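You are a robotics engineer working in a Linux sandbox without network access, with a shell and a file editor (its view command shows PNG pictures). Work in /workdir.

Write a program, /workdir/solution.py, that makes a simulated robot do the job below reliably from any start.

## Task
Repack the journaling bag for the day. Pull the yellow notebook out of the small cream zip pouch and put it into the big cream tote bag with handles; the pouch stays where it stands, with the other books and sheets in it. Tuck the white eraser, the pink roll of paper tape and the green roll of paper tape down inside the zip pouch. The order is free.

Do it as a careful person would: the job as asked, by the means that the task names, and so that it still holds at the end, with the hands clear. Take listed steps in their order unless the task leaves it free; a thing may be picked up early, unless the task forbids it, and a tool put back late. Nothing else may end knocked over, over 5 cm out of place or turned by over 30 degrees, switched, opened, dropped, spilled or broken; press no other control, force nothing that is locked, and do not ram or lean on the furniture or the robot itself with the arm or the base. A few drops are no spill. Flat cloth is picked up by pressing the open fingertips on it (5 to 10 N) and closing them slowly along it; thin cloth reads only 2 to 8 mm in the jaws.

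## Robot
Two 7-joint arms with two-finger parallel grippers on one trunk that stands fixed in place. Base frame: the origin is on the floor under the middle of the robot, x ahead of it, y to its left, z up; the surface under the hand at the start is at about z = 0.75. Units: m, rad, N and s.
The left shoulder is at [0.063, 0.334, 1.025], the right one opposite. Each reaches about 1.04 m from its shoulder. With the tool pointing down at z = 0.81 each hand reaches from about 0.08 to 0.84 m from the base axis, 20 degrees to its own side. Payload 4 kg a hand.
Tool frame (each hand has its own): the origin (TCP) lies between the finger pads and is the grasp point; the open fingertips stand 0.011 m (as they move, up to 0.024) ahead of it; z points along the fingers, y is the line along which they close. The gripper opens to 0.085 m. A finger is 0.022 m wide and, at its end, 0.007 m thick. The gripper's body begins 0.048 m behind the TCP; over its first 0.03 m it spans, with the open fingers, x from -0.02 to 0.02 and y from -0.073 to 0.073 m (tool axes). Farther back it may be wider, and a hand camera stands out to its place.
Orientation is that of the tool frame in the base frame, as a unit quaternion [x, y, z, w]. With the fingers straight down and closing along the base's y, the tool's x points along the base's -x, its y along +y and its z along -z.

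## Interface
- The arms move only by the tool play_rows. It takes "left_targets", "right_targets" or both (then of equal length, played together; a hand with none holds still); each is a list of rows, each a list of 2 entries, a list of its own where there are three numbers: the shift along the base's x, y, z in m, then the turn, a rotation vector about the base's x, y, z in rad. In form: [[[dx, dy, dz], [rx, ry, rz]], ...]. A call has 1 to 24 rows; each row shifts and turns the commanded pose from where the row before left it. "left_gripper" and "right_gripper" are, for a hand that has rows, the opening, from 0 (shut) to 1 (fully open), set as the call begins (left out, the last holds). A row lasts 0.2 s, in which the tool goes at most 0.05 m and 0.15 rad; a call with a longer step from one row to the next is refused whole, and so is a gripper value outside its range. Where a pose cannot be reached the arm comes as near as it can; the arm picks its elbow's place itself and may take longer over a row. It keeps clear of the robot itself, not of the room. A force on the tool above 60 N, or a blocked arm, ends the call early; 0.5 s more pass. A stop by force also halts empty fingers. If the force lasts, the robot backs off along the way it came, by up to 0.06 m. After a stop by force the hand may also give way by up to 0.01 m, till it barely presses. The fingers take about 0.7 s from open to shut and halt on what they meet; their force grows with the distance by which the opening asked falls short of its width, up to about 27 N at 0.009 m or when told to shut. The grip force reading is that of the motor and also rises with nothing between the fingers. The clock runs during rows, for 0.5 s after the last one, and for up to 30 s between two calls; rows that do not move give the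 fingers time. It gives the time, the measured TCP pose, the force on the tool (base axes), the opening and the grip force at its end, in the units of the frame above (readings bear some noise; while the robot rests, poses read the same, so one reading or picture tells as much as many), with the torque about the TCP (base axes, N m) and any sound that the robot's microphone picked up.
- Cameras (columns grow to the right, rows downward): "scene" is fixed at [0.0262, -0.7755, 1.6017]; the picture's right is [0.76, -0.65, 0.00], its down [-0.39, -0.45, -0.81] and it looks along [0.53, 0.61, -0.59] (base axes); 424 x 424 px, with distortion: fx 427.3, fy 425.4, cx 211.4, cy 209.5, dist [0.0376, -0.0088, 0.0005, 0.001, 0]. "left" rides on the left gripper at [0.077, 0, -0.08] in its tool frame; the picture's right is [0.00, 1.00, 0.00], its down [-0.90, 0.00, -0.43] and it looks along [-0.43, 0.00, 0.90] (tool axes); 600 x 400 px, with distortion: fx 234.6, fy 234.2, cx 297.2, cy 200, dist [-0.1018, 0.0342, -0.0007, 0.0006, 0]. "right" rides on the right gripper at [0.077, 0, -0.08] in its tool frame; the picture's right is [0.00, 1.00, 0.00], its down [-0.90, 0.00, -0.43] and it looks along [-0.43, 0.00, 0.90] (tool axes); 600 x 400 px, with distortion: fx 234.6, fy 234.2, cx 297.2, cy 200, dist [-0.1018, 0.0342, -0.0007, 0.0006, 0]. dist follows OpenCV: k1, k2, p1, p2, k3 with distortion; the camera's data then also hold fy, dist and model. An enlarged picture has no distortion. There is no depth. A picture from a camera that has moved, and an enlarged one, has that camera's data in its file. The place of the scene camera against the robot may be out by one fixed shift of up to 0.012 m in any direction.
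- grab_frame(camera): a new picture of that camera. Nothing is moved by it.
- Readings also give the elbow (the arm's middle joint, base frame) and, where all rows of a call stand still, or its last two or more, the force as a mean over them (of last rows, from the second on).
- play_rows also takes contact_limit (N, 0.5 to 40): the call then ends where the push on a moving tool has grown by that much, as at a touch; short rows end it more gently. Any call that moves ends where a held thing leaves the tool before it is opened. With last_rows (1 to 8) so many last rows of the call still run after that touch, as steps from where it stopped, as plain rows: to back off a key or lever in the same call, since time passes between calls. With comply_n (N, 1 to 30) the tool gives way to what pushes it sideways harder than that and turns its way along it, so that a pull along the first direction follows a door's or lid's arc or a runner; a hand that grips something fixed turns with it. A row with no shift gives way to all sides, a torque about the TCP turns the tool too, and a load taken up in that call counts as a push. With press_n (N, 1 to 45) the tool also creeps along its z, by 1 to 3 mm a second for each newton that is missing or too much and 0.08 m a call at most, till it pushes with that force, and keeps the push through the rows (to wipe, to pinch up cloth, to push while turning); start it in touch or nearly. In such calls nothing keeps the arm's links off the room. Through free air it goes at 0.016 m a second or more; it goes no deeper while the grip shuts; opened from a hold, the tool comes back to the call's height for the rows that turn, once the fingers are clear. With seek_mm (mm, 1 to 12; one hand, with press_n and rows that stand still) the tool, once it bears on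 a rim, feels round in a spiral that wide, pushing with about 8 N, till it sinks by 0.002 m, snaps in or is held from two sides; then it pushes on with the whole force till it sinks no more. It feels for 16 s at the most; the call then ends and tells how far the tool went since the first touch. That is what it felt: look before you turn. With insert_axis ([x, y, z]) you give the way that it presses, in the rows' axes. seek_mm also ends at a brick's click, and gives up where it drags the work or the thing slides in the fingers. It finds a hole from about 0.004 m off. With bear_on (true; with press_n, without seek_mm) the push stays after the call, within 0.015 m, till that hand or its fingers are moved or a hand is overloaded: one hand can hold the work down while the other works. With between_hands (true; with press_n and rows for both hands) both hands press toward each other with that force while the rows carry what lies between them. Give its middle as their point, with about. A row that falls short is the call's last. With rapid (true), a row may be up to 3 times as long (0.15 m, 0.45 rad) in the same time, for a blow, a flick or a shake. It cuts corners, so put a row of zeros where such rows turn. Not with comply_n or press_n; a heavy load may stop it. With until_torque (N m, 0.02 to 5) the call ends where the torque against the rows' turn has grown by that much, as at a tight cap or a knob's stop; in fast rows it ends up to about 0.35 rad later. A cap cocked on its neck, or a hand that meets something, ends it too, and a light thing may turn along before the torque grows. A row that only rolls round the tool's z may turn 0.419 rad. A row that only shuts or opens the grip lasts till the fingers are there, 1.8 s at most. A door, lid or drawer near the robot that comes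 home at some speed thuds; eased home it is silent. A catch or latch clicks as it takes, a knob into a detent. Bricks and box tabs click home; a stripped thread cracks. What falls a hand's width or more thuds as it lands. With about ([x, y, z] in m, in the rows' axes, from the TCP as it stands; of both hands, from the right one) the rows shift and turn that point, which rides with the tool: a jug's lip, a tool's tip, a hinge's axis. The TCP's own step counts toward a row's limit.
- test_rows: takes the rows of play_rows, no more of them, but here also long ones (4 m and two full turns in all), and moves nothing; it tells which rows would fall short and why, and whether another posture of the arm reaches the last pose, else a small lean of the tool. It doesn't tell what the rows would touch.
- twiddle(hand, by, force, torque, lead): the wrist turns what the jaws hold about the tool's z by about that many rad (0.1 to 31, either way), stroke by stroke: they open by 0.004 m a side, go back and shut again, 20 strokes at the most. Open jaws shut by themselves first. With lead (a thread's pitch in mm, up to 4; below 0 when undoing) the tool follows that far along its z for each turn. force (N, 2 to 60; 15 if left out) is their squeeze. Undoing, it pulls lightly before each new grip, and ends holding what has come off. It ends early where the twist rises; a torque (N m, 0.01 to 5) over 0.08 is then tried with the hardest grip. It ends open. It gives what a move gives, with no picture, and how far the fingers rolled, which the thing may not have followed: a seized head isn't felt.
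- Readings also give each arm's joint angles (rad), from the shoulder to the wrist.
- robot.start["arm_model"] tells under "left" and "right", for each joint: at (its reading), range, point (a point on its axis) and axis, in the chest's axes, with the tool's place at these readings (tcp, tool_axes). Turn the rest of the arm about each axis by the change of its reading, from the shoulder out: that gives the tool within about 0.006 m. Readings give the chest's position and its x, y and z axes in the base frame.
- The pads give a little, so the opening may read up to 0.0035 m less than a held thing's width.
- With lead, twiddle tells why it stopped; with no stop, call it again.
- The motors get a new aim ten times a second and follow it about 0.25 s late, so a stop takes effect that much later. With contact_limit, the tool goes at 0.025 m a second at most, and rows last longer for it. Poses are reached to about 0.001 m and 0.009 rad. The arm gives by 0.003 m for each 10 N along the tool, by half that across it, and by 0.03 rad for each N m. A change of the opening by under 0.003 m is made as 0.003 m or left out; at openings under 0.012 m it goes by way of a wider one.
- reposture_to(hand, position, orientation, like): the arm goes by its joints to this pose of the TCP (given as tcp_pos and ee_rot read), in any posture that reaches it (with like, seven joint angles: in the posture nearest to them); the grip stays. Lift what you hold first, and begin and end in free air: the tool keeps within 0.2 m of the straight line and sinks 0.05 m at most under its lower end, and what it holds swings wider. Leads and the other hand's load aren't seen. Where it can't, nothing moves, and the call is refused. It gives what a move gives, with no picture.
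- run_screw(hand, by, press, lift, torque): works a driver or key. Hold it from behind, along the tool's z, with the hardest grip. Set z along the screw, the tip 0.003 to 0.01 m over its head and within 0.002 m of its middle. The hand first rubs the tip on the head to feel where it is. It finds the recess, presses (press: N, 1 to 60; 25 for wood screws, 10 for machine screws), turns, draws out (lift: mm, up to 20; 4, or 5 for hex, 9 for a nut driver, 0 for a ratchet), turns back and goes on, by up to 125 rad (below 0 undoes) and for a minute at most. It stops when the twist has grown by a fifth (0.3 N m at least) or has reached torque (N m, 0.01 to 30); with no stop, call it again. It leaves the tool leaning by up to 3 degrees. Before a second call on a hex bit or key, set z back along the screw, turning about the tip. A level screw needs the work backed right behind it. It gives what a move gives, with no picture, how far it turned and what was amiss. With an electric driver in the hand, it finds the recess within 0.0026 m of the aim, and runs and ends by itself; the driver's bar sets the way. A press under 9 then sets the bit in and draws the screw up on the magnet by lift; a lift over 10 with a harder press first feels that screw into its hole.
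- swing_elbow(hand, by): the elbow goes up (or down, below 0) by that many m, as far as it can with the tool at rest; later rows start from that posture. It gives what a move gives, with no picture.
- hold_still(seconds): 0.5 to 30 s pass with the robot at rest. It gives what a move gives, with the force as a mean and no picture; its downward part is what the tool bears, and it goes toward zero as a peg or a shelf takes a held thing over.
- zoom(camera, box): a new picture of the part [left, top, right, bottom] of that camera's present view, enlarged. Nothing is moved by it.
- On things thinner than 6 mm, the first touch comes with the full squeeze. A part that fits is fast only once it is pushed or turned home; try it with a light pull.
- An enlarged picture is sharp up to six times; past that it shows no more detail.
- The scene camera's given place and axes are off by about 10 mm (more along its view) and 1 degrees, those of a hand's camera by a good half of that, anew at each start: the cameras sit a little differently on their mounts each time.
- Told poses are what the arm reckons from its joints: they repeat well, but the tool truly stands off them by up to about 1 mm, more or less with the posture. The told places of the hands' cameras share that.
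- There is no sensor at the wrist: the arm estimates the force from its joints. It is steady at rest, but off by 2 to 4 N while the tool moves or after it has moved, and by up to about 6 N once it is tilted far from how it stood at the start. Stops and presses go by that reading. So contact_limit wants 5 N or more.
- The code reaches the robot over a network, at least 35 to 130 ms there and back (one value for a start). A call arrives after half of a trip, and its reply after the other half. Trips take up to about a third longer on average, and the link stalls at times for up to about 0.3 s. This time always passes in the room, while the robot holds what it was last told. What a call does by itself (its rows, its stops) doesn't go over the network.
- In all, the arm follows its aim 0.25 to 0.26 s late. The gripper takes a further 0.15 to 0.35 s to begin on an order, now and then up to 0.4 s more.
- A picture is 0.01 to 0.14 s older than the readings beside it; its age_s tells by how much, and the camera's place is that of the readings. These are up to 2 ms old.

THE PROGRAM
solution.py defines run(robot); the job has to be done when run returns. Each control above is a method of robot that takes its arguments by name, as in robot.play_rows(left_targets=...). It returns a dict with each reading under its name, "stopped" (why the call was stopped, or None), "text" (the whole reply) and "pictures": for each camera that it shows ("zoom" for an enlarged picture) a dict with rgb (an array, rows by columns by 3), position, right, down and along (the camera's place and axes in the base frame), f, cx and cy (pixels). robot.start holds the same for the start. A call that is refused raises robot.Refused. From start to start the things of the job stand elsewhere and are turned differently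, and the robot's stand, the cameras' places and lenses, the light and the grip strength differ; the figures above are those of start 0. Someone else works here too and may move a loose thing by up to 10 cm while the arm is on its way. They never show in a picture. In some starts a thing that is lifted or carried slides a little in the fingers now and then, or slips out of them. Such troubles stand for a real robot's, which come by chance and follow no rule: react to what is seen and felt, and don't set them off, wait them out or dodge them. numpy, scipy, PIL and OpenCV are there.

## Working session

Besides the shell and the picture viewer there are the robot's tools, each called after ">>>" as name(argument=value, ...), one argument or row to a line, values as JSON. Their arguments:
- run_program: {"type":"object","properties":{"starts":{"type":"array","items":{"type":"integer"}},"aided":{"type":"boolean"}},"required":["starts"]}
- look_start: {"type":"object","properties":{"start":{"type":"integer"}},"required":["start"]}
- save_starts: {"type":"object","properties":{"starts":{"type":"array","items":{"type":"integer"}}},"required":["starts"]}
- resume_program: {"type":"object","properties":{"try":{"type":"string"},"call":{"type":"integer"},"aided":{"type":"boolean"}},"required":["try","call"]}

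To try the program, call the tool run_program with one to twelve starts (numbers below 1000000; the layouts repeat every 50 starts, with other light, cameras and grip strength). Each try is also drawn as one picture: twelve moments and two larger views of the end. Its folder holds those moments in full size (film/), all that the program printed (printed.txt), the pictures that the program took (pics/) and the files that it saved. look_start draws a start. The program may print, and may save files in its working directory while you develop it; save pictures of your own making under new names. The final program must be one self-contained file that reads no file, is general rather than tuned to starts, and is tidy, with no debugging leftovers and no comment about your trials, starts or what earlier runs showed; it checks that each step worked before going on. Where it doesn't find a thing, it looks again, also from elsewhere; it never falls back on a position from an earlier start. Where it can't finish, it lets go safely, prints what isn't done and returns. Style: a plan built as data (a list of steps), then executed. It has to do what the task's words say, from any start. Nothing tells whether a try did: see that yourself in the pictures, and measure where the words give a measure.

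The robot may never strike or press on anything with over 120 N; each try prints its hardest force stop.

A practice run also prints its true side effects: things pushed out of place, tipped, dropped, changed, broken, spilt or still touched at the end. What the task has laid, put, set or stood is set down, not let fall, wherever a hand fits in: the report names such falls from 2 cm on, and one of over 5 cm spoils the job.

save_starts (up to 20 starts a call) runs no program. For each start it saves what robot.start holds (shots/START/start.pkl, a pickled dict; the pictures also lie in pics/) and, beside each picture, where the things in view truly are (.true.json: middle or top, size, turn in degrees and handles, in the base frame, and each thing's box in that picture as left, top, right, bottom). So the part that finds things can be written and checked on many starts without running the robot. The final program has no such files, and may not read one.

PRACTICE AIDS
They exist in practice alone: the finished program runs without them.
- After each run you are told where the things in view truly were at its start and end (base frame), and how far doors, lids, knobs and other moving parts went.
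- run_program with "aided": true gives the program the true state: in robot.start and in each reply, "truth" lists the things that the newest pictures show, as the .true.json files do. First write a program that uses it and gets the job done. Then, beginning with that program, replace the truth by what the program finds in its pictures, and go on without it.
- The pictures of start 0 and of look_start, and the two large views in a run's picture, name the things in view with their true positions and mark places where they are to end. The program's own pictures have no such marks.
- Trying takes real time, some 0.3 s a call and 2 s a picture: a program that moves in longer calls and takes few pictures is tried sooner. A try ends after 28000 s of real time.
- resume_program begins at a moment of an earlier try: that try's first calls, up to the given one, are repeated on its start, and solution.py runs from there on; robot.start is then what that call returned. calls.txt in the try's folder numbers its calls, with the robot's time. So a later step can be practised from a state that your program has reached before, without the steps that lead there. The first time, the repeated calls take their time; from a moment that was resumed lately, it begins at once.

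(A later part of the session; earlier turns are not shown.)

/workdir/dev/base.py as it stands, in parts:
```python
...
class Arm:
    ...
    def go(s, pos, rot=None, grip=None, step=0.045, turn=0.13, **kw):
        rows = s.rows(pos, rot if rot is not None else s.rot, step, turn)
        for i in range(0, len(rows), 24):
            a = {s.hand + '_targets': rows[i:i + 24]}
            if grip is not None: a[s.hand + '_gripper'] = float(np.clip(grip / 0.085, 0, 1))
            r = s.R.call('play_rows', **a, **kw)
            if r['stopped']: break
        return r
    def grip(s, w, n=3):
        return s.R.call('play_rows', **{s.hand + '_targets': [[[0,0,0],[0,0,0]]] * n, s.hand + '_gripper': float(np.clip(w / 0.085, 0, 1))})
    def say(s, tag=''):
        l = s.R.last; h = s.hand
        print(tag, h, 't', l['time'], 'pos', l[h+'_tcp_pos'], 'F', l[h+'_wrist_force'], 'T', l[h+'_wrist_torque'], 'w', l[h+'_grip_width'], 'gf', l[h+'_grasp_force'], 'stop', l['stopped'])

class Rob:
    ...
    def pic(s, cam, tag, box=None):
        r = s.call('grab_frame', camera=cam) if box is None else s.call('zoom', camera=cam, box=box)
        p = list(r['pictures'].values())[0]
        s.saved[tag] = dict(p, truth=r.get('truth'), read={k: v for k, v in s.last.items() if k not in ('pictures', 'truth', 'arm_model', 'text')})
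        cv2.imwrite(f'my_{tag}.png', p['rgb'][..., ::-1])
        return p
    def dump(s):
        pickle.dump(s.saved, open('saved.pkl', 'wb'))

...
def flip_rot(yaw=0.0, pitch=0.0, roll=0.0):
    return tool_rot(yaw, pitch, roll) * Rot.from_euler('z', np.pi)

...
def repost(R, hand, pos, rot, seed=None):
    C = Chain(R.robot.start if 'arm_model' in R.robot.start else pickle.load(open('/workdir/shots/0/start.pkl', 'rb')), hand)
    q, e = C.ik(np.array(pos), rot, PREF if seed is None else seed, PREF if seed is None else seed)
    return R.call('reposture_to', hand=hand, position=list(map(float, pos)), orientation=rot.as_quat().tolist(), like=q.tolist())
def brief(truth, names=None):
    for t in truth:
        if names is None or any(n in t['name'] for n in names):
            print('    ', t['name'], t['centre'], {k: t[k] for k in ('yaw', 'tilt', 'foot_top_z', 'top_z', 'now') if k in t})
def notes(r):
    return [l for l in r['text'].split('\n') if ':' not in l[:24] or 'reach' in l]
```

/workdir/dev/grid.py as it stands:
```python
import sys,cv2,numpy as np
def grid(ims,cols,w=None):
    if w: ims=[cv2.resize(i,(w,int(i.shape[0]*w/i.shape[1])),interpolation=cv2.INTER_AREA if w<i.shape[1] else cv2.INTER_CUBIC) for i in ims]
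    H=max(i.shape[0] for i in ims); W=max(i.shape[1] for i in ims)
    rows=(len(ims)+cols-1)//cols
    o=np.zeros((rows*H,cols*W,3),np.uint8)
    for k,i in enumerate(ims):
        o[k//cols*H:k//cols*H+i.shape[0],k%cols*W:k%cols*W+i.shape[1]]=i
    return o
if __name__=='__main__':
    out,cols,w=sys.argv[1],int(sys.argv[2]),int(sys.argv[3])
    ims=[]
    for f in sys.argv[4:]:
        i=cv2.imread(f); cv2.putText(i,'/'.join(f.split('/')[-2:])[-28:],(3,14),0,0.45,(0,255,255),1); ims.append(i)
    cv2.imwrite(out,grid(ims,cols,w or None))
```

>>> resume_program(
  try="runs/009_start0",
  call=63,
  aided=true,
)

```text
start 0: the program ran to its end; ended at 95 s after 15 calls; force stops 0; side effects: none; picture: runs/010_start0/film.png
truly, at the start (base frame, m): yellow notebook middle [0.677, -0.456, 0.808], turned 82.0 degrees; canvas tote bag middle [0.968, -0.276, 0.834]; eraser middle [0.296, -0.218, 0.756], turned -161.0 degrees; canvas zip pouch middle [0.671, -0.455, 0.808]; washi tape roll middle [0.48, -0.378, 0.757], turned 70.0 degrees; washi tape roll middle [0.452, -0.069, 0.757], turned -22.0 degrees
truly, at the end (base frame, m): yellow notebook middle [0.917, -0.266, 0.808], turned -180.0 degrees; canvas tote bag middle [0.967, -0.276, 0.834]; eraser middle [0.296, -0.218, 0.756], turned -161.0 degrees; canvas zip pouch middle [0.671, -0.455, 0.808]; washi tape roll middle [0.48, -0.378, 0.757], turned 70.0 degrees; washi tape roll middle [0.452, -0.069, 0.757], turned -22.0 degrees; pouch zip slider middle [0.764, -0.465, 0.875], turned 168.0 degrees; zip pull middle [0.761, -0.476, 0.869], turned to 25.0 degrees (shut 0.0, open 25.0); key ring middle [0.76, -0.487, 0.854], turned to -28.1 degrees (shut 0.0, open 120.0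); lobster clasp middle [0.761, -0.494, 0.832], turned to -17.4 degrees (shut 0.0, open 110.0); kraft card middle [0.666, -0.484, 0.807], its own corners [[0.621, -0.477, 0.751], [0.711, -0.489, 0.751], [0.711, -0.489, 0.863], [0.622, -0.477, 0.863]], 12% lying open; sticker sheet middle [0.663, -0.48, 0.807], its own corners [[0.605, -0.473, 0.751], [0.72, -0.489, 0.751], [0.72, -0.486, 0.862], [0.605, -0.47, 0.862]], 9% lying open; sticker sheet middle [0.663, -0.478, 0.805], its own corners [[0.602, -0.471, 0.751], [0.723, -0.487, 0.751], [0.723, -0.485, 0.859], [0.602, -0.469, 0.859]], 10% lying open; grey notebook cover middle [0.671, -0.462, 0.803], turned to 0.0 degrees (shut 0.0, open 180.0); white memo book cover middle [0.68, -0.434, 0.804], turned to -0.0 degrees (shut 0.0, open 180.0); white memo book middle [0.679, -0.44, 0.803], turned -98.0 degrees
truly, parts that move: yellow notebook cover turns from 0 (shut) to 180 (open) degrees: -0 at the start, -0 to -0 on the way, -0 at the end; zip pull turns from 0 (shut) to 25 (open) degrees: 25 at the start, 25 to 25 on the way, 25 at the end; key ring turns from 0 (shut) to 120 (open) degrees: -28.1 at the start, -28.1 to -28.1 on the way, -28.1 at the end; lobster clasp turns from 0 (shut) to 110 (open) degrees: -17.4 at the start, -17.4 to -17.4 on the way, -17.4 at the end; grey notebook cover turns from 0 (shut) to 180 (open) degrees: 0 at the start, 0 to 0 on the way, 0 at the end; black sticker album cover turns from 0 (shut) to 180 (open) degrees: -0 at the start, -0 to -0 on the way, -0 at the end; flowered planner strap turns from 0 (shut) to 90 (open) degrees: -0 at the start, -0 to -0 on the way, -0 at the end; flowered planner cover turns from 0 (shut) to 180 (open) degrees: 0 at the start, 0 to 0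 on the way, 0 at the end
.2, -0.4] T [0.16, -0.02, 0.04] w 0.0296 gf 0.1 stop None
     yellow notebook [0.917, -0.266, 0.808] {'yaw': -180.0, 'tilt': 86, 'foot_top_z': [0.751, 0.866]}
     canvas tote bag [0.967, -0.276, 0.834] {'top_z': 0.959}
     flowered planner strap [0.962, -0.27, 0.878] {'now': -0.0}
     yellow notebook cover [0.924, -0.266, 0.808] {'now': -0.0}
     black journal cover [0.926, -0.247, 0.807] {'now': 4.5}
     flowered planner cover [0.958, -0.27, 0.821] {'now': 0.0}
     black journal [0.941, -0.247, 0.805] {'yaw': -1.0, 'tilt': 90, 'foot_top_z': [0.751, 0.859]}
     flowered planner [0.976, -0.27, 0.819] {'yaw': 179.0, 'tilt': 90, 'foot_top_z': [0.751, 0.886]}
g right t 90.2 pos [0.8096, -0.2654, 1.0628] F [0.9, -0.4, -0.4] T [0.34, -0.04, 0.18] w 0.0296 gf 0.1 stop None
     yellow notebook [0.917, -0.266, 0.808] {'yaw': -180.0, 'tilt': 86, 'foot_top_z': [0.751, 0.866]}
     canvas tote bag [0.967, -0.276, 0.834] {'top_z': 0.959}
     flowered planner strap [0.962, -0.27, 0.878] {'now': -0.0}
     yellow notebook cover [0.924, -0.266, 0.808] {'now': -0.0}
     black journal cover [0.926, -0.247, 0.807] {'now': 4.5}
     flowered planner cover [0.958, -0.27, 0.821] {'now': 0.0}
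     black journal [0.941, -0.247, 0.805] {'yaw': 7.0, 'tilt': 90, 'foot_top_z': [0.751, 0.859]}
     flowered planner [0.976, -0.27, 0.819] {'yaw': 179.0, 'tilt': 90, 'foot_top_z': [0.751, 0.886]}
     yellow notebook [0.917, -0.266, 0.808] {'yaw': -180.0, 'tilt': 86, 'foot_top_z': [0.751, 0.866]}
     canvas tote bag [0.967, -0.276, 0.834] {'top_z': 0.959}
     flowered planner strap [0.962, -0.27, 0.878] {'now': -0.0}
     yellow notebook cover [0.924, -0.266, 0.808] {'now': -0.0}
     flowered planner cover [0.958, -0.27, 0.821] {'now': 0.0}
     black journal cover [0.926, -0.247, 0.807] {'now': 4.5}
     black journal [0.941, -0.247, 0.805] {'yaw': 7.0, 'tilt': 90, 'foot_top_z': [0.751, 0.859]}
     flowered planner [0.976, -0.27, 0.819] {'yaw': 179.0, 'tilt': 90, 'foot_top_z': [0.751, 0.886]}
     yellow notebook [0.917, -0.266, 0.808] {'yaw': -180.0, 'tilt': 86, 'foot_top_z': [0.751, 0.866]}
     canvas zip pouch [0.671, -0.455, 0.808] {'top_z': 0.878}
     pouch zip slider [0.764, -0.465, 0.875] {'yaw': 168.0, 'tilt': 4, 'foot_top_z': [0.872, 0.878]}
     grey notebook cover [0.671, -0.462, 0.803] {'now': 0.0}
     white memo book cover [0.68, -0.434, 0.804] {'now': -0.0}
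     white memo book [0.679, -0.44, 0.803] {'yaw': -98.0, 'tilt': 90, 'foot_top_z': [0.751, 0.855]}
```

```bash
cd /workdir; d=$(ls -d runs/* | tail -1); echo $d; cat $d/printed.txt | grep -v "planner cover\|strap" | cut -c1-200 | head -40; cat $d/calls.txt | tail -1; python3 dev/grid.py v/a.png 4 424 $d/my_*.png
```

```text
runs/010_start0
c768 right t 83.2 pos [0.8719, -0.2651, 0.8859] F [0.9, 0.1, -0.7] T [0.04, -0.1, 0.03] w 0.0132 gf 26.9 stop None
     yellow notebook [0.897, -0.266, 0.819] {'yaw': 179.0, 'tilt': 68, 'foot_top_z': [0.764, 0.874]}
     canvas tote bag [0.961, -0.276, 0.836] {'top_z': 0.967}
     yellow notebook cover [0.904, -0.266, 0.821] {'now': -0.0}
     black journal cover [0.92, -0.247, 0.806] {'now': 10.7}
     black journal [0.94, -0.247, 0.805] {'yaw': -178.0, 'tilt': 90, 'foot_top_z': [0.751, 0.859]}
     flowered planner [0.976, -0.27, 0.819] {'yaw': -179.0, 'tilt': 90, 'foot_top_z': [0.751, 0.886]}
d right t 84.7 pos [0.8714, -0.2655, 0.8864] F [0.4, -1.4, 0.5] T [0.31, -0.16, 0.06] w 0.0196 gf 0.0 stop None
     yellow notebook [0.916, -0.267, 0.808] {'yaw': -180.0, 'tilt': 85, 'foot_top_z': [0.751, 0.866]}
     canvas tote bag [0.968, -0.274, 0.834] {'top_z': 0.96}
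     yellow notebook cover [0.923, -0.267, 0.808] {'now': -0.0}
     black journal cover [0.926, -0.247, 0.807] {'now': 4.6}
     black journal [0.94, -0.247, 0.805] {'yaw': -179.0, 'tilt': 90, 'foot_top_z': [0.751, 0.859]}
     flowered planner [0.976, -0.27, 0.819] {'yaw': -179.0, 'tilt': 90, 'foot_top_z': [0.751, 0.886]}
e right t 86.1 pos [0.8715, -0.2655, 0.8864] F [0.5, -1.3, 0.5] T [0.32, -0.16, 0.06] w 0.0296 gf 0.0 stop None
     yellow notebook [0.916, -0.267, 0.808] {'yaw': -180.0, 'tilt': 85, 'foot_top_z': [0.751, 0.866]}
     canvas tote bag [0.967, -0.274, 0.834] {'top_z': 0.96}
     yellow notebook cover [0.923, -0.267, 0.808] {'now': -0.0}
     black journal cover [0.926, -0.247, 0.807] {'now': 4.7}
     black journal [0.94, -0.247, 0.805] {'yaw': -179.0, 'tilt': 90, 'foot_top_z': [0.751, 0.859]}
     flowered planner [0.976, -0.27, 0.819] {'yaw': -179.0, 'tilt': 90, 'foot_top_z': [0.751, 0.886]}
f right t 87.9 pos [0.8594, -0.2655, 0.9133] F [0.2, 0.2, -0.4] T [0.16, -0.02, 0.04] w 0.0296 gf 0.1 stop None
     yellow notebook [0.917, -0.266, 0.808] {'yaw': -180.0, 'tilt': 86, 'foot_top_z': [0.751, 0.866]}
     canvas tote bag [0.967, -0.276, 0.834] {'top_z': 0.959}
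     yellow notebook cover [0.924, -0.266, 0.808] {'now': -0.0}
     black journal cover [0.926, -0.247, 0.807] {'now': 4.5}
     black journal [0.941, -0.247, 0.805] {'yaw': -1.0, 'tilt': 90, 'foot_top_z': [0.751, 0.859]}
     flowered planner [0.976, -0.27, 0.819] {'yaw': 179.0, 'tilt': 90, 'foot_top_z': [0.751, 0.886]}
g right t 90.2 pos [0.8096, -0.2654, 1.0628] F [0.9, -0.4, -0.4] T [0.34, -0.04, 0.18] w 0.0296 gf 0.1 stop None
     yellow notebook [0.917, -0.266, 0.808] {'yaw': -180.0, 'tilt': 86, 'foot_top_z': [0.751, 0.866]}
     canvas tote bag [0.967, -0.276, 0.834] {'top_z': 0.959}
     yellow notebook cover [0.924, -0.266, 0.808] {'now': -0.0}
     black journal cover [0.926, -0.247, 0.807] {'now': 4.5}
     black journal [0.941, -0.247, 0.805] {'yaw': 7.0, 'tilt': 90, 'foot_top_z': [0.751, 0.859]}
     flowered planner [0.976, -0.27, 0.819] {'yaw': 179.0, 'tilt': 90, 'foot_top_z': [0.751, 0.886]}
     yellow notebook [0.917, -0.266, 0.808] {'yaw': -180.0, 'tilt': 86, 'foot_top_z': [0.751, 0.866]}
     canvas tote bag [0.967, -0.276, 0.834] {'top_z': 0.959}
     yellow notebook cover [0.924, -0.266, 0.808] {'now': -0.0}
     black journal cover [0.926, -0.247, 0.807] {'now': 4.5}
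     black journal [0.941, -0.247, 0.805] {'yaw': 7.0, 'tilt': 90, 'foot_top_z': [0.751, 0.859]}
78 95.4 s zoom
```

View /workdir/v/a.png

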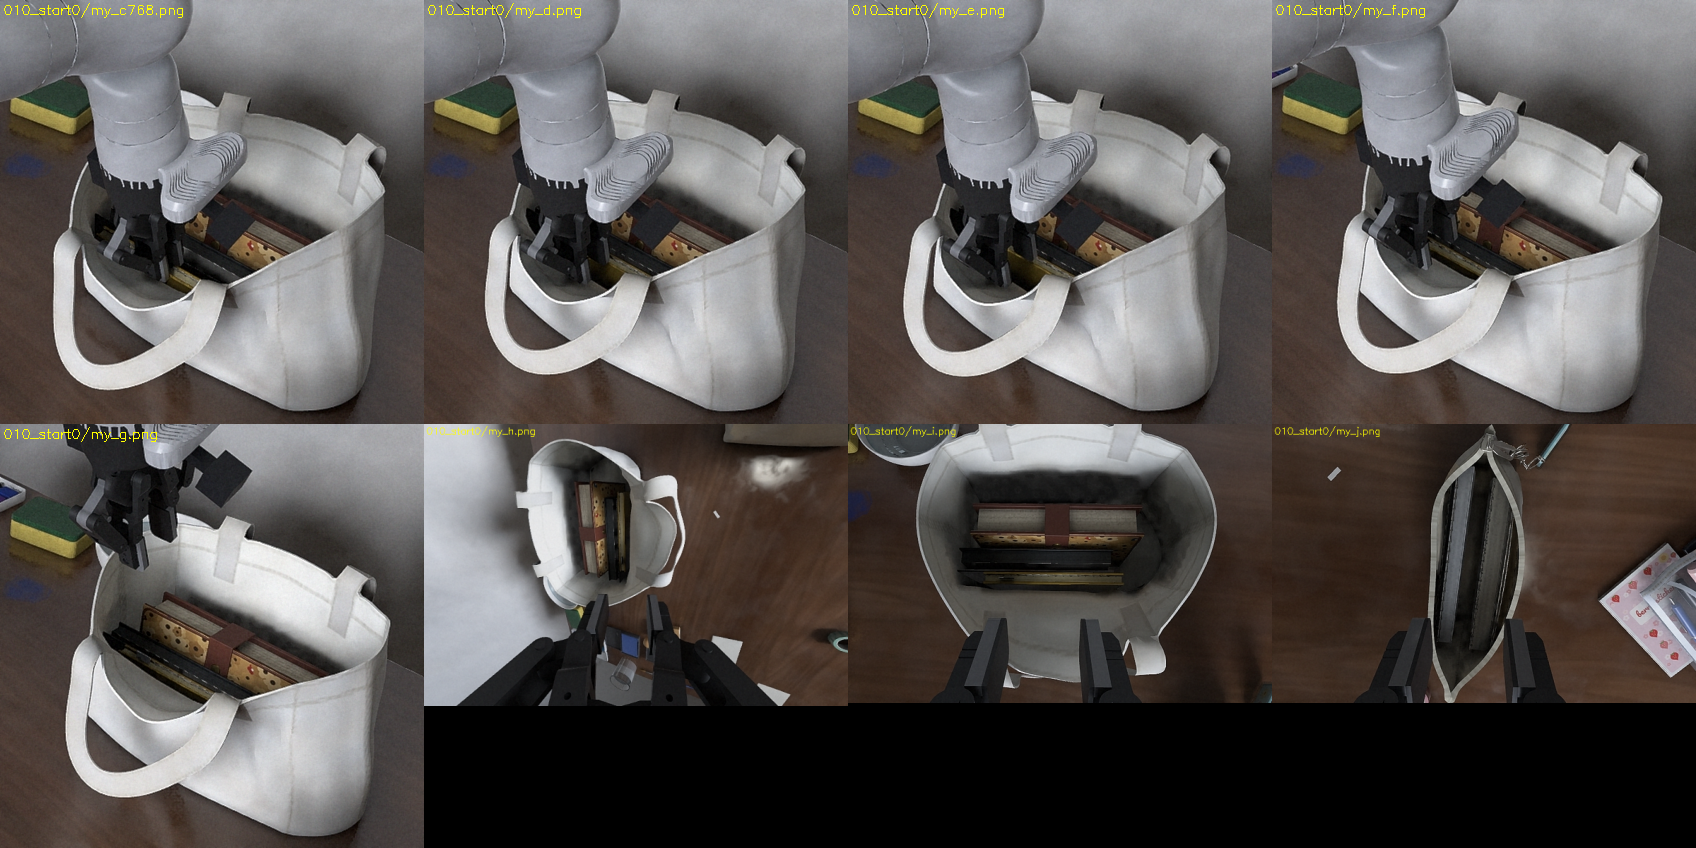

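```bash
cd /workdir; cat > dev/e7.py <<'E'
def run(robot):
    R = Rob(robot); A = R.right
    names = ['washi', 'eraser', 'canvas zip', 'memo', 'grey']
    def look(tag):
        A.say(tag); print(R.last['right_joint angles']); p = R.pic('scene', tag, [270, 250, 390, 370]); brief(R.saved[tag]['truth'], names)
    be = np.radians(50); head = np.radians(-30)
    rot = flip_rot(head, be); h = np.array([np.cos(head), np.sin(head), 0])
    c = np.array([0.48, -0.378, 0.7575])
    tcp = c - h * 0.0126; tcp[2] = 0.774
    r = repost(R, 'right', tcp + [0, 0, 0.15], rot); A.say('pre'); print(R.last['right_joint angles'])
    A.go(tcp + [0, 0, 0.03], rot, grip=0.06); R.pic('right', 'a')
    A.go(tcp, rot, step=0.005, contact_limit=8); A.say('down')
    A.grip(0.03, 5); A.say('grip'); inhand = A.rot.inv().apply(c - A.pos); print(inhand)
    A.go(tcp + [0, 0, 0.2], rot); R.pic('right', 'b'); look('c')
    yaw = np.radians(-7.6)
    rot2 = flip_rot(yaw + np.pi / 2, be - np.pi / 2)
    S = np.array([0.665, -0.4518, 0.855])
    at = lambda z: S + [0, 0, z] - rot2.apply(inhand)
    r = A.go(at(0.12), rot2, step=0.03); print(notes(r)); look('d')
    r = A.go(at(0.03), rot2, step=0.02); print(notes(r)); look('e'); R.pic('right', 'eh')
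    r = A.go(at(0.0), rot2, step=0.002, contact_limit=5); look('f'); R.pic('right', 'fh')
    r = A.grip(0.052, 5); print(notes(r)); look('g')
    A.go(A.pos + [0, 0, 0.1]); look('h')
    A.go([0.67, -0.455, 1.0], flip_rot(0, 0.2)); R.pic('right', 'j', [200, 100, 400, 300]); brief(R.saved['j']['truth'], names)
    R.dump()
E
cat dev/base.py dev/e7.py > solution.py
```

```text
(no output)
```

>>> resume_program(
  try="runs/010_start0",
  call=78,
  aided=true,
)

```text
start 0: the program ran to its end; ended at 130 s after 23 calls; force stops 0; side effects: none; picture: runs/011_start0/film.png
truly, at the start (base frame, m): yellow notebook middle [0.677, -0.456, 0.808], turned 82.0 degrees; canvas tote bag middle [0.968, -0.276, 0.834]; eraser middle [0.296, -0.218, 0.756], turned -161.0 degrees; canvas zip pouch middle [0.671, -0.455, 0.808]; washi tape roll middle [0.48, -0.378, 0.757], turned 70.0 degrees; washi tape roll middle [0.452, -0.069, 0.757], turned -22.0 degrees
truly, at the end (base frame, m): yellow notebook middle [0.917, -0.266, 0.808], turned -180.0 degrees; canvas tote bag middle [0.967, -0.276, 0.834]; eraser middle [0.296, -0.218, 0.756], turned -161.0 degrees; canvas zip pouch middle [0.671, -0.455, 0.808]; washi tape roll middle [0.48, -0.378, 0.757], turned 70.0 degrees; washi tape roll middle [0.452, -0.069, 0.757], turned -22.0 degrees; pouch zip slider middle [0.764, -0.465, 0.875], turned 168.0 degrees; zip pull middle [0.761, -0.476, 0.869], turned to 25.0 degrees (shut 0.0, open 25.0); key ring middle [0.76, -0.487, 0.854], turned to -28.1 degrees (shut 0.0, open 120.0); lobster clasp middle [0.761, -0.494, 0.832], turned to -17.4 degrees (shut 0.0, open 110.0); kraft card middle [0.666, -0.484, 0.807], its own corners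 [[0.621, -0.477, 0.751], [0.711, -0.489, 0.751], [0.711, -0.489, 0.863], [0.622, -0.477, 0.863]], 12% lying open; sticker sheet middle [0.663, -0.48, 0.807], its own corners [[0.605, -0.473, 0.751], [0.72, -0.489, 0.751], [0.72, -0.486, 0.862], [0.605, -0.47, 0.862]], 9% lying open; sticker sheet middle [0.663, -0.478, 0.805], its own corners [[0.602, -0.471, 0.751], [0.723, -0.487, 0.751], [0.723, -0.485, 0.859], [0.602, -0.469, 0.859]], 10% lying open; grey notebook cover middle [0.671, -0.462, 0.803], turned to 0.0 degrees (shut 0.0, open 180.0); white memo book cover middle [0.68, -0.434, 0.804], turned to -0.0 degrees (shut 0.0, open 180.0); white memo book middle [0.679, -0.44, 0.803], turned -98.0 degrees
truly, parts that move: yellow notebook cover turns from 0 (shut) to 180 (open) degrees: -0 at the start, -0 to -0 on the way, -0 at the end; flowered planner strap turns from 0 (shut) to 90 (open) degrees: -0 at the start, -0 to -0 on the way, -0 at the end; black journal cover turns from 0 (shut) to 180 (open) degrees: 7.5 at the start, 4.5 to 10.7 on the way, 4.5 at the end; flowered planner cover turns from 0 (shut) to 180 (open) degrees: 0 at the start, 0 to 0 on the way, 0 at the end; zip pull turns from 0 (shut) to 25 (open) degrees: 25 at the start, 25 to 25 on the way, 25 at the end; lobster clasp turns from 0 (shut) to 110 (open) degrees: -17.4 at the start, -17.4 to -17.4 on the way, -17.4 at the end; white memo book cover turns from 0 (shut) to 180 (open) degrees: -0 at the start, -0 to -0 on the way, -0 at the end; grey notebook cover turns from 0 (shut) to 180 (open) degrees: 0 at the start, 0 to 0 on the way, 0 at the end
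: 90, 'foot_top_z': [0.751, 0.855]}
     grey notebook cover [0.671, -0.462, 0.803] {'now': 0.0}
     grey notebook [0.67, -0.47, 0.802] {'yaw': 83.0, 'tilt': 91, 'foot_top_z': [0.751, 0.854]}
["right joints allow a turn about the tool's z of: [4.014, -2.094]"]
g right t 125.6 pos [0.6787, -0.3337, 0.8649] F [-0.2, 0.4, 1.3] T [0.31, -0.22, 0.29] w 0.0528 gf 0.1 stop None
[0.063, 1.216, -0.754, 0.791, 1.236, 1.794, 0.848]
     eraser [0.296, -0.218, 0.756] {'yaw': -161.0, 'tilt': 0, 'foot_top_z': [0.75, 0.762]}
     canvas zip pouch [0.671, -0.455, 0.808] {'top_z': 0.878}
     washi tape roll [0.48, -0.378, 0.757] {'yaw': 70.0, 'tilt': 0, 'foot_top_z': [0.75, 0.765]}
     washi tape roll [0.452, -0.069, 0.757] {'yaw': -22.0, 'tilt': 0, 'foot_top_z': [0.75, 0.765]}
     white memo book cover [0.68, -0.434, 0.804] {'now': -0.0}
     white memo book [0.679, -0.44, 0.803] {'yaw': -98.0, 'tilt': 90, 'foot_top_z': [0.751, 0.855]}
     grey notebook cover [0.671, -0.462, 0.803] {'now': 0.0}
     grey notebook [0.67, -0.47, 0.802] {'yaw': 83.0, 'tilt': 91, 'foot_top_z': [0.751, 0.854]}
h right t 126.8 pos [0.6784, -0.3336, 0.9651] F [-0.7, -0.3, 0.0] T [0.28, -0.2, 0.2] w 0.0528 gf 0.1 stop None
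[0.103, 1.108, -0.724, 0.648, 1.206, 1.922, 1.016]
     eraser [0.296, -0.218, 0.756] {'yaw': -161.0, 'tilt': 0, 'foot_top_z': [0.75, 0.762]}
     canvas zip pouch [0.671, -0.455, 0.808] {'top_z': 0.878}
     washi tape roll [0.48, -0.378, 0.757] {'yaw': 70.0, 'tilt': 0, 'foot_top_z': [0.75, 0.765]}
     washi tape roll [0.452, -0.069, 0.757] {'yaw': -22.0, 'tilt': 0, 'foot_top_z': [0.75, 0.765]}
     white memo book cover [0.68, -0.434, 0.804] {'now': -0.0}
     white memo book [0.679, -0.44, 0.803] {'yaw': -98.0, 'tilt': 90, 'foot_top_z': [0.751, 0.855]}
     grey notebook cover [0.671, -0.462, 0.803] {'now': 0.0}
     grey notebook [0.67, -0.47, 0.802] {'yaw': 83.0, 'tilt': 91, 'foot_top_z': [0.751, 0.854]}
     eraser [0.296, -0.218, 0.756] {'yaw': -161.0, 'tilt': 0, 'foot_top_z': [0.75, 0.762]}
     canvas zip pouch [0.671, -0.455, 0.808] {'top_z': 0.878}
     washi tape roll [0.48, -0.378, 0.757] {'yaw': 70.0, 'tilt': 0, 'foot_top_z': [0.75, 0.765]}
     washi tape roll [0.452, -0.069, 0.757] {'yaw': -22.0, 'tilt': 0, 'foot_top_z': [0.75, 0.765]}
     grey notebook cover [0.671, -0.462, 0.803] {'now': 0.0}
     white memo book cover [0.68, -0.434, 0.804] {'now': -0.0}
     white memo book [0.679, -0.44, 0.803] {'yaw': -98.0, 'tilt': 90, 'foot_top_z': [0.751, 0.855]}
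```

```bash
cd /workdir; d=$(ls -d runs/* | tail -1); echo $d; cat $d/printed.txt | grep -v "eraser\|0.452, -0.069" | cut -c1-200 | head -50; cat $d/calls.txt | tail -1; python3 dev/grid.py v/a.png 4 424 $d/my_*.png
```

```text
runs/011_start0
pre right t 104.5 pos [0.4692, -0.3718, 0.9237] F [-0.5, -0.8, -0.5] T [0.18, -0.17, 0.31] w 0.0296 gf 0.0 stop None
[-0.241, 0.433, -0.768, 2.522, 1.888, 1.014, -2.651]
down right t 109.8 pos [0.4748, -0.3701, 0.8763] F [-1.4, 0.1, 0.6] T [0.27, -0.02, 0.13] w 0.0608 gf 0.0 stop None
grip right t 112.1 pos [0.4748, -0.3701, 0.8764] F [-1.5, 0.1, 0.7] T [0.28, -0.01, 0.12] w 0.0296 gf 0.0 stop None
[-0.08449457  0.00274365  0.08414154]
c right t 113.3 pos [0.4663, -0.3716, 0.9738] F [-1.2, -1.1, -1.4] T [0.42, -0.32, 0.36] w 0.0296 gf 0.1 stop None
[-0.684, 0.831, -1.689, 2.457, 1.665, 1.663, -2.328]
     canvas zip pouch [0.671, -0.455, 0.808] {'top_z': 0.878}
     washi tape roll [0.48, -0.378, 0.757] {'yaw': 70.0, 'tilt': 0, 'foot_top_z': [0.75, 0.765]}
     white memo book cover [0.68, -0.434, 0.804] {'now': -0.0}
     white memo book [0.679, -0.44, 0.803] {'yaw': -98.0, 'tilt': 90, 'foot_top_z': [0.751, 0.855]}
     grey notebook cover [0.671, -0.462, 0.803] {'now': 0.0}
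     grey notebook [0.67, -0.47, 0.802] {'yaw': 83.0, 'tilt': 91, 'foot_top_z': [0.751, 0.854]}
["right joints allow a turn about the tool's z of: [4.189, -1.92]"]
d right t 117.7 pos [0.6787, -0.3346, 0.9842] F [-2.6, 0.9, -0.3] T [0.11, -0.47, 0.37] w 0.0296 gf 0.1 stop None
[0.117, 1.11, -0.745, 0.59, 1.246, 1.969, 1.056]
     canvas zip pouch [0.671, -0.455, 0.808] {'top_z': 0.878}
     washi tape roll [0.48, -0.378, 0.757] {'yaw': 70.0, 'tilt': 0, 'foot_top_z': [0.75, 0.765]}
     white memo book cover [0.68, -0.434, 0.804] {'now': -0.0}
     white memo book [0.679, -0.44, 0.803] {'yaw': -98.0, 'tilt': 90, 'foot_top_z': [0.751, 0.855]}
     grey notebook cover [0.671, -0.462, 0.803] {'now': 0.0}
     grey notebook [0.67, -0.47, 0.802] {'yaw': 83.0, 'tilt': 91, 'foot_top_z': [0.751, 0.854]}
["right joints allow a turn about the tool's z of: [4.014, -2.094]"]
e right t 119.5 pos [0.6783, -0.3332, 0.8952] F [-1.3, 0.8, 0.8] T [0.32, -0.16, 0.27] w 0.0296 gf 0.0 stop None
[0.082, 1.178, -0.726, 0.761, 1.215, 1.829, 0.888]
     canvas zip pouch [0.671, -0.455, 0.808] {'top_z': 0.878}
     washi tape roll [0.48, -0.378, 0.757] {'yaw': 70.0, 'tilt': 0, 'foot_top_z': [0.75, 0.765]}
     white memo book cover [0.68, -0.434, 0.804] {'now': -0.0}
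     white memo book [0.679, -0.44, 0.803] {'yaw': -98.0, 'tilt': 90, 'foot_top_z': [0.751, 0.855]}
     grey notebook cover [0.671, -0.462, 0.803] {'now': 0.0}
     grey notebook [0.67, -0.47, 0.802] {'yaw': 83.0, 'tilt': 91, 'foot_top_z': [0.751, 0.854]}
f right t 123.3 pos [0.6787, -0.3338, 0.8646] F [-0.2, 0.3, 1.2] T [0.3, -0.23, 0.28] w 0.0296 gf 0.1 stop None
[0.063, 1.216, -0.754, 0.789, 1.236, 1.794, 0.848]
     canvas zip pouch [0.671, -0.455, 0.808] {'top_z': 0.878}
     washi tape roll [0.48, -0.378, 0.757] {'yaw': 70.0, 'tilt': 0, 'foot_top_z': [0.75, 0.765]}
     white memo book cover [0.68, -0.434, 0.804] {'now': -0.0}
     white memo book [0.679, -0.44, 0.803] {'yaw': -98.0, 'tilt': 90, 'foot_top_z': [0.751, 0.855]}
     grey notebook cover [0.671, -0.462, 0.803] {'now': 0.0}
     grey notebook [0.67, -0.47, 0.802] {'yaw': 83.0, 'tilt': 91, 'foot_top_z': [0.751, 0.854]}
["right joints allow a turn about the tool's z of: [4.014, -2.094]"]
g right t 125.6 pos [0.6787, -0.3337, 0.8649] F [-0.2, 0.4, 1.3] T [0.31, -0.22, 0.29] w 0.0528 gf 0.1 stop None
[0.063, 1.216, -0.754, 0.791, 1.236, 1.794, 0.848]
     canvas zip pouch [0.671, -0.455, 0.808] {'top_z': 0.878}
     washi tape roll [0.48, -0.378, 0.757] {'yaw': 70.0, 'tilt': 0, 'foot_top_z': [0.75, 0.765]}
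     white memo book cover [0.68, -0.434, 0.804] {'now': -0.0}
     white memo book [0.679, -0.44, 0.803] {'yaw': -98.0, 'tilt': 90, 'foot_top_z': [0.751, 0.855]}
     grey notebook cover [0.671, -0.462, 0.803] {'now': 0.0}
     grey notebook [0.67, -0.47, 0.802] {'yaw': 83.0, 'tilt': 91, 'foot_top_z': [0.751, 0.854]}
h right t 126.8 pos [0.6784, -0.3336, 0.9651] F [-0.7, -0.3, 0.0] T [0.28, -0.2, 0.2] w 0.0528 gf 0.1 stop None
[0.103, 1.108, -0.724, 0.648, 1.206, 1.922, 1.016]
101 130.0 s zoom
```

View /workdir/v/a.png

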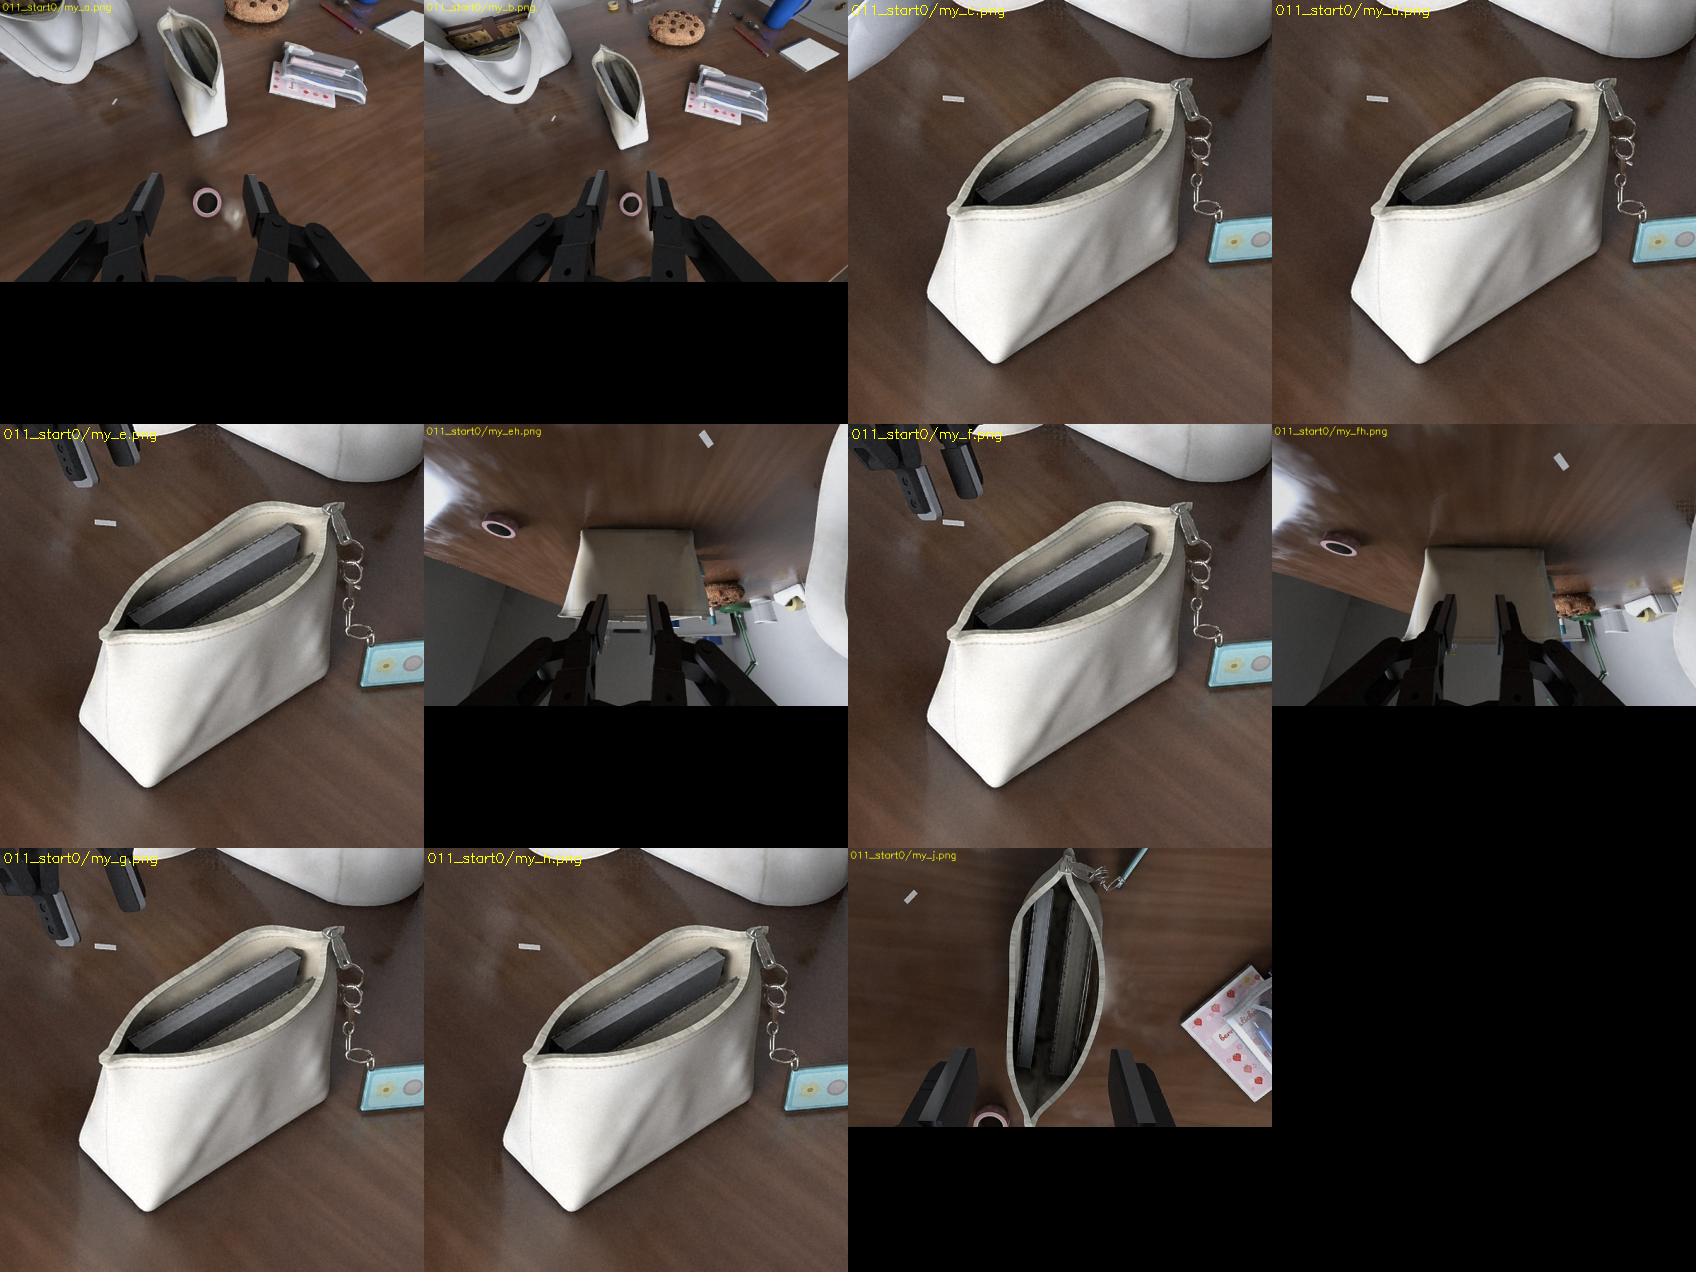

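```bash
cd /workdir; python3 - <<'E'
s=open('dev/e7.py').read()
s=s.replace("np.radians(-30)","np.radians(80)").replace("names = ['washi', 'eraser', 'canvas zip', 'memo', 'grey']","names = ['washi']").replace("rot2 = flip_rot(yaw + np.pi / 2, be - np.pi / 2)","rot2 = flip_rot(yaw + np.pi / 2, be - np.pi / 2)")
s=s.replace("print(R.last['right_joint angles']); p =","p =").replace("brief(R.saved[tag]['truth'], names)","brief([t for t in R.saved[tag]['truth'] if t['centre'][1] < -0.2], names)")
open('dev/e7.py','w').write(s)
E
cat dev/base.py dev/e7.py > solution.py
```

```text
(no output)
```

>>> resume_program(
  try="runs/010_start0",
  call=78,
  aided=true,
)

```text
start 0: the program ran to its end; ended at 123 s after 22 calls; force stops 0; side effects: grey notebook was pushed out of place; memo book was pushed out of place; sticker album was pushed out of place; pouch was pushed out of place; picture: runs/012_start0/film.png
truly, at the start (base frame, m): yellow notebook middle [0.677, -0.456, 0.808], turned 82.0 degrees; canvas tote bag middle [0.968, -0.276, 0.834]; eraser middle [0.296, -0.218, 0.756], turned -161.0 degrees; canvas zip pouch middle [0.671, -0.455, 0.808]; washi tape roll middle [0.48, -0.378, 0.757], turned 70.0 degrees; washi tape roll middle [0.452, -0.069, 0.757], turned -22.0 degrees
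truly, at the end (base frame, m): yellow notebook middle [0.917, -0.266, 0.808], turned -180.0 degrees; canvas tote bag middle [0.967, -0.276, 0.834]; eraser middle [0.296, -0.218, 0.756], turned -161.0 degrees; canvas zip pouch middle [0.684, -0.373, 0.775]; washi tape roll middle [0.667, -0.443, 0.771], turned -10.0 degrees; washi tape roll middle [0.452, -0.069, 0.757], turned -22.0 degrees; key ring middle [0.79, -0.339, 0.779], turned to 25.0 degrees (shut 0.0, open 120.0); lobster clasp middle [0.798, -0.356, 0.771], turned to 61.2 degrees (shut 0.0, open 110.0); zip pull middle [0.791, -0.326, 0.772], turned to 20.4 degrees (shut 0.0, open 25.0); acrylic charm middle [0.823, -0.428, 0.755], turned to -8.3 degrees (shut 0.0, open 120.0); jump ring middle [0.821, -0.384, 0.756], turned to -74.8 degrees (shut 0.0, open 110.0); chain link middle [0.817, -0.373, 0.757], turned to -13.4 degrees (shut 0.0, open 110.0); pouch zip slider middle [0.788, -0.325, 0.759], turned 169.0 degrees; pink sticker book cover middle [0.594, -0.684, 0.755], turned to -0.0 degrees (shut 0.0, open 180.0); pink sticker book middle [0.593, -0.683, 0.752], turned -45.0 degrees; flowered planner strap middle [0.962, -0.27, 0.878], turned to -0.0 degrees (shut 0.0, open 90.0)
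truly, parts that move: zip pull turns from 0 (shut) to 25 (open) degrees: 25 at the start, 19.7 to 25 on the way, 20.4 at the end; key ring turns from 0 (shut) to 120 (open) degrees: -28.1 at the start, -28.1 to 25.3 on the way, 25 at the end; lobster clasp turns from 0 (shut) to 110 (open) degrees: -17.4 at the start, -17.4 to 61.2 on the way, 61.2 at the end; grey notebook cover turns from 0 (shut) to 180 (open) degrees: 0 at the start, 0 to 0 on the way, -0 at the end; white memo book cover turns from 0 (shut) to 180 (open) degrees: -0 at the start, -0 to -0 on the way, -0 at the end; black sticker album cover turns from 0 (shut) to 180 (open) degrees: 0.4 at the start, 0.4 to 0.4 on the way, 0.4 at the end; pink sticker book cover turns from 0 (shut) to 180 (open) degrees: -0 at the start, -0 to -0 on the way, -0 at the end; acrylic charm turns from 0 (shut) to 120 (open) degrees: -12.3 at the start, -12.3 to -8.3 on the way, -8.3 at the end
pre right t 100.7 pos [0.4776, -0.3904, 0.9237] F [2.2, -2.1, 0.9] T [0.14, -0.16, 0.27] w 0.0296 gf 0.1 stop None
[-1.267, 0.993, -1.091, 1.693, -0.017, 1.047, 1.768]
down right t 103.7 pos [0.478, -0.3899, 0.7745] F [2.9, -1.6, 1.0] T [0.14, 0.13, 0.46] w 0.0608 gf 0.0 stop None
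grip right t 105.9 pos [0.4782, -0.3907, 0.7751] F [1.9, -0.1, 1.6] T [-0.06, 0.08, 0.23] w 0.0412 gf 26.7 stop None
[-0.00514265 -0.00035261  0.02115937]
c right t 107.5 pos [0.4778, -0.3906, 0.9744] F [2.3, -0.6, -0.6] T [0.25, -0.09, 0.23] w 0.0412 gf 26.3 stop None
     washi tape roll [0.48, -0.378, 0.957] {'yaw': 70.0, 'tilt': 1, 'foot_top_z': [0.949, 0.965]}
["right joints allow a turn about the tool's z of: [4.887, -1.92]"]
d right t 110.8 pos [0.6674, -0.4347, 0.9871] F [-2.0, 0.4, 0.3] T [0.16, -0.35, 0.51] w 0.0412 gf 26.6 stop None
     washi tape roll [0.665, -0.451, 0.974] {'yaw': -6.0, 'tilt': 90, 'foot_top_z': [0.95, 0.999]}
["right joints allow a turn about the tool's z of: [4.887, -2.094]"]
e right t 112.4 pos [0.6678, -0.434, 0.8975] F [-0.8, 0.4, 1.1] T [0.26, -0.25, 0.29] w 0.0412 gf 26.4 stop None
     washi tape roll [0.666, -0.451, 0.885] {'yaw': -5.0, 'tilt': 89, 'foot_top_z': [0.861, 0.91]}
f right t 116.0 pos [0.6677, -0.4345, 0.8671] F [-1.0, 0.6, 1.4] T [0.38, -0.08, 0.28] w 0.0412 gf 26.8 stop None
     washi tape roll [0.666, -0.451, 0.855] {'yaw': -5.0, 'tilt': 89, 'foot_top_z': [0.83, 0.879]}
["right joints allow a turn about the tool's z of: [4.887, -2.094]"]
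g right t 118.3 pos [0.6678, -0.4344, 0.8672] F [-1.0, 0.6, 1.5] T [0.38, -0.08, 0.28] w 0.0524 gf 0.1 stop None
     washi tape roll [0.667, -0.443, 0.771] {'yaw': -10.0, 'tilt': 90, 'foot_top_z': [0.745, 0.797]}
h right t 119.5 pos [0.6677, -0.4341, 0.9681] F [-1.2, 1.1, -0.2] T [0.12, -0.21, 0.17] w 0.0524 gf 0.0 stop None
     washi tape roll [0.667, -0.443, 0.771] {'yaw': -10.0, 'tilt': 90, 'foot_top_z': [0.745, 0.797]}
     washi tape roll [0.667, -0.443, 0.771] {'yaw': -10.0, 'tilt': 90, 'foot_top_z': [0.745, 0.797]}
     washi tape roll [0.452, -0.069, 0.757] {'yaw': -22.0, 'tilt': 0, 'foot_top_z': [0.75, 0.765]}
```

```bash
cd /workdir; d=$(ls -d runs/* | tail -1); echo $d; cat $d/printed.txt | cut -c1-200 | head -12; cat $d/calls.txt | tail -1; python3 dev/grid.py v/a.png 4 400 $d/my_{a,b,e,eh,f,fh,g,j}.png
```

```text
runs/012_start0
pre right t 100.7 pos [0.4776, -0.3904, 0.9237] F [2.2, -2.1, 0.9] T [0.14, -0.16, 0.27] w 0.0296 gf 0.1 stop None
[-1.267, 0.993, -1.091, 1.693, -0.017, 1.047, 1.768]
down right t 103.7 pos [0.478, -0.3899, 0.7745] F [2.9, -1.6, 1.0] T [0.14, 0.13, 0.46] w 0.0608 gf 0.0 stop None
grip right t 105.9 pos [0.4782, -0.3907, 0.7751] F [1.9, -0.1, 1.6] T [-0.06, 0.08, 0.23] w 0.0412 gf 26.7 stop None
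[-0.00514265 -0.00035261  0.02115937]
c right t 107.5 pos [0.4778, -0.3906, 0.9744] F [2.3, -0.6, -0.6] T [0.25, -0.09, 0.23] w 0.0412 gf 26.3 stop None
     washi tape roll [0.48, -0.378, 0.957] {'yaw': 70.0, 'tilt': 1, 'foot_top_z': [0.949, 0.965]}
["right joints allow a turn about the tool's z of: [4.887, -1.92]"]
d right t 110.8 pos [0.6674, -0.4347, 0.9871] F [-2.0, 0.4, 0.3] T [0.16, -0.35, 0.51] w 0.0412 gf 26.6 stop None
     washi tape roll [0.665, -0.451, 0.974] {'yaw': -6.0, 'tilt': 90, 'foot_top_z': [0.95, 0.999]}
["right joints allow a turn about the tool's z of: [4.887, -2.094]"]
e right t 112.4 pos [0.6678, -0.434, 0.8975] F [-0.8, 0.4, 1.1] T [0.26, -0.25, 0.29] w 0.0412 gf 26.4 stop None
100 122.8 s zoom
```

View /workdir/v/a.png

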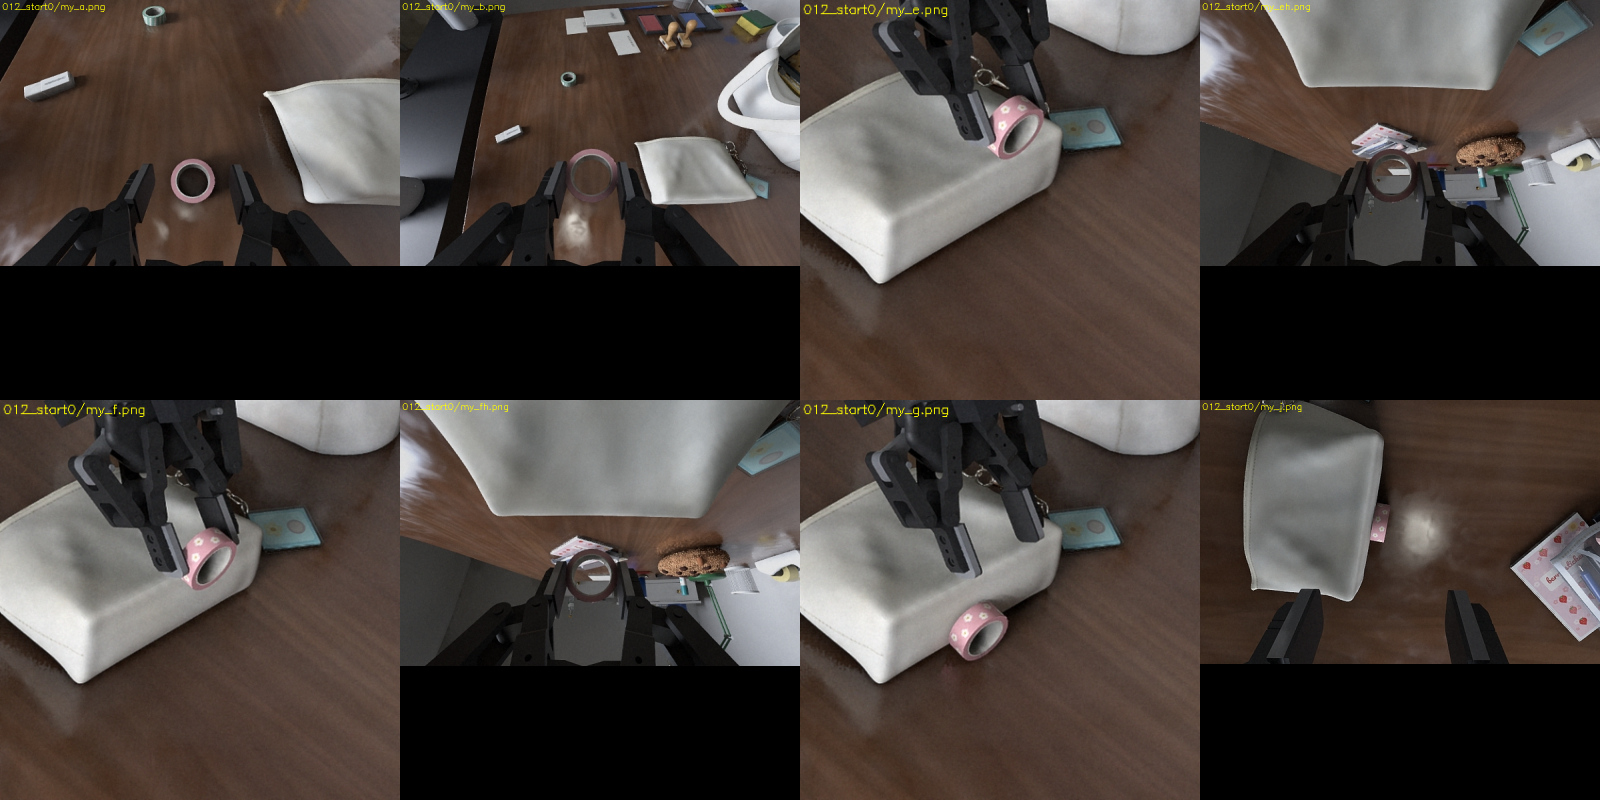

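```bash
cd /workdir; python3 - <<'E'
s=open('dev/e7.py').read()
s=s.replace("r = repost(R, 'right', tcp + [0, 0, 0.15], rot)","A.go([0.6, -0.42, 1.1]); r = repost(R, 'right', tcp + [0, 0, 0.3], rot)")
open('dev/e7.py','w').write(s)
E
cat dev/base.py dev/e7.py > solution.py
```

```text
(no output)
```

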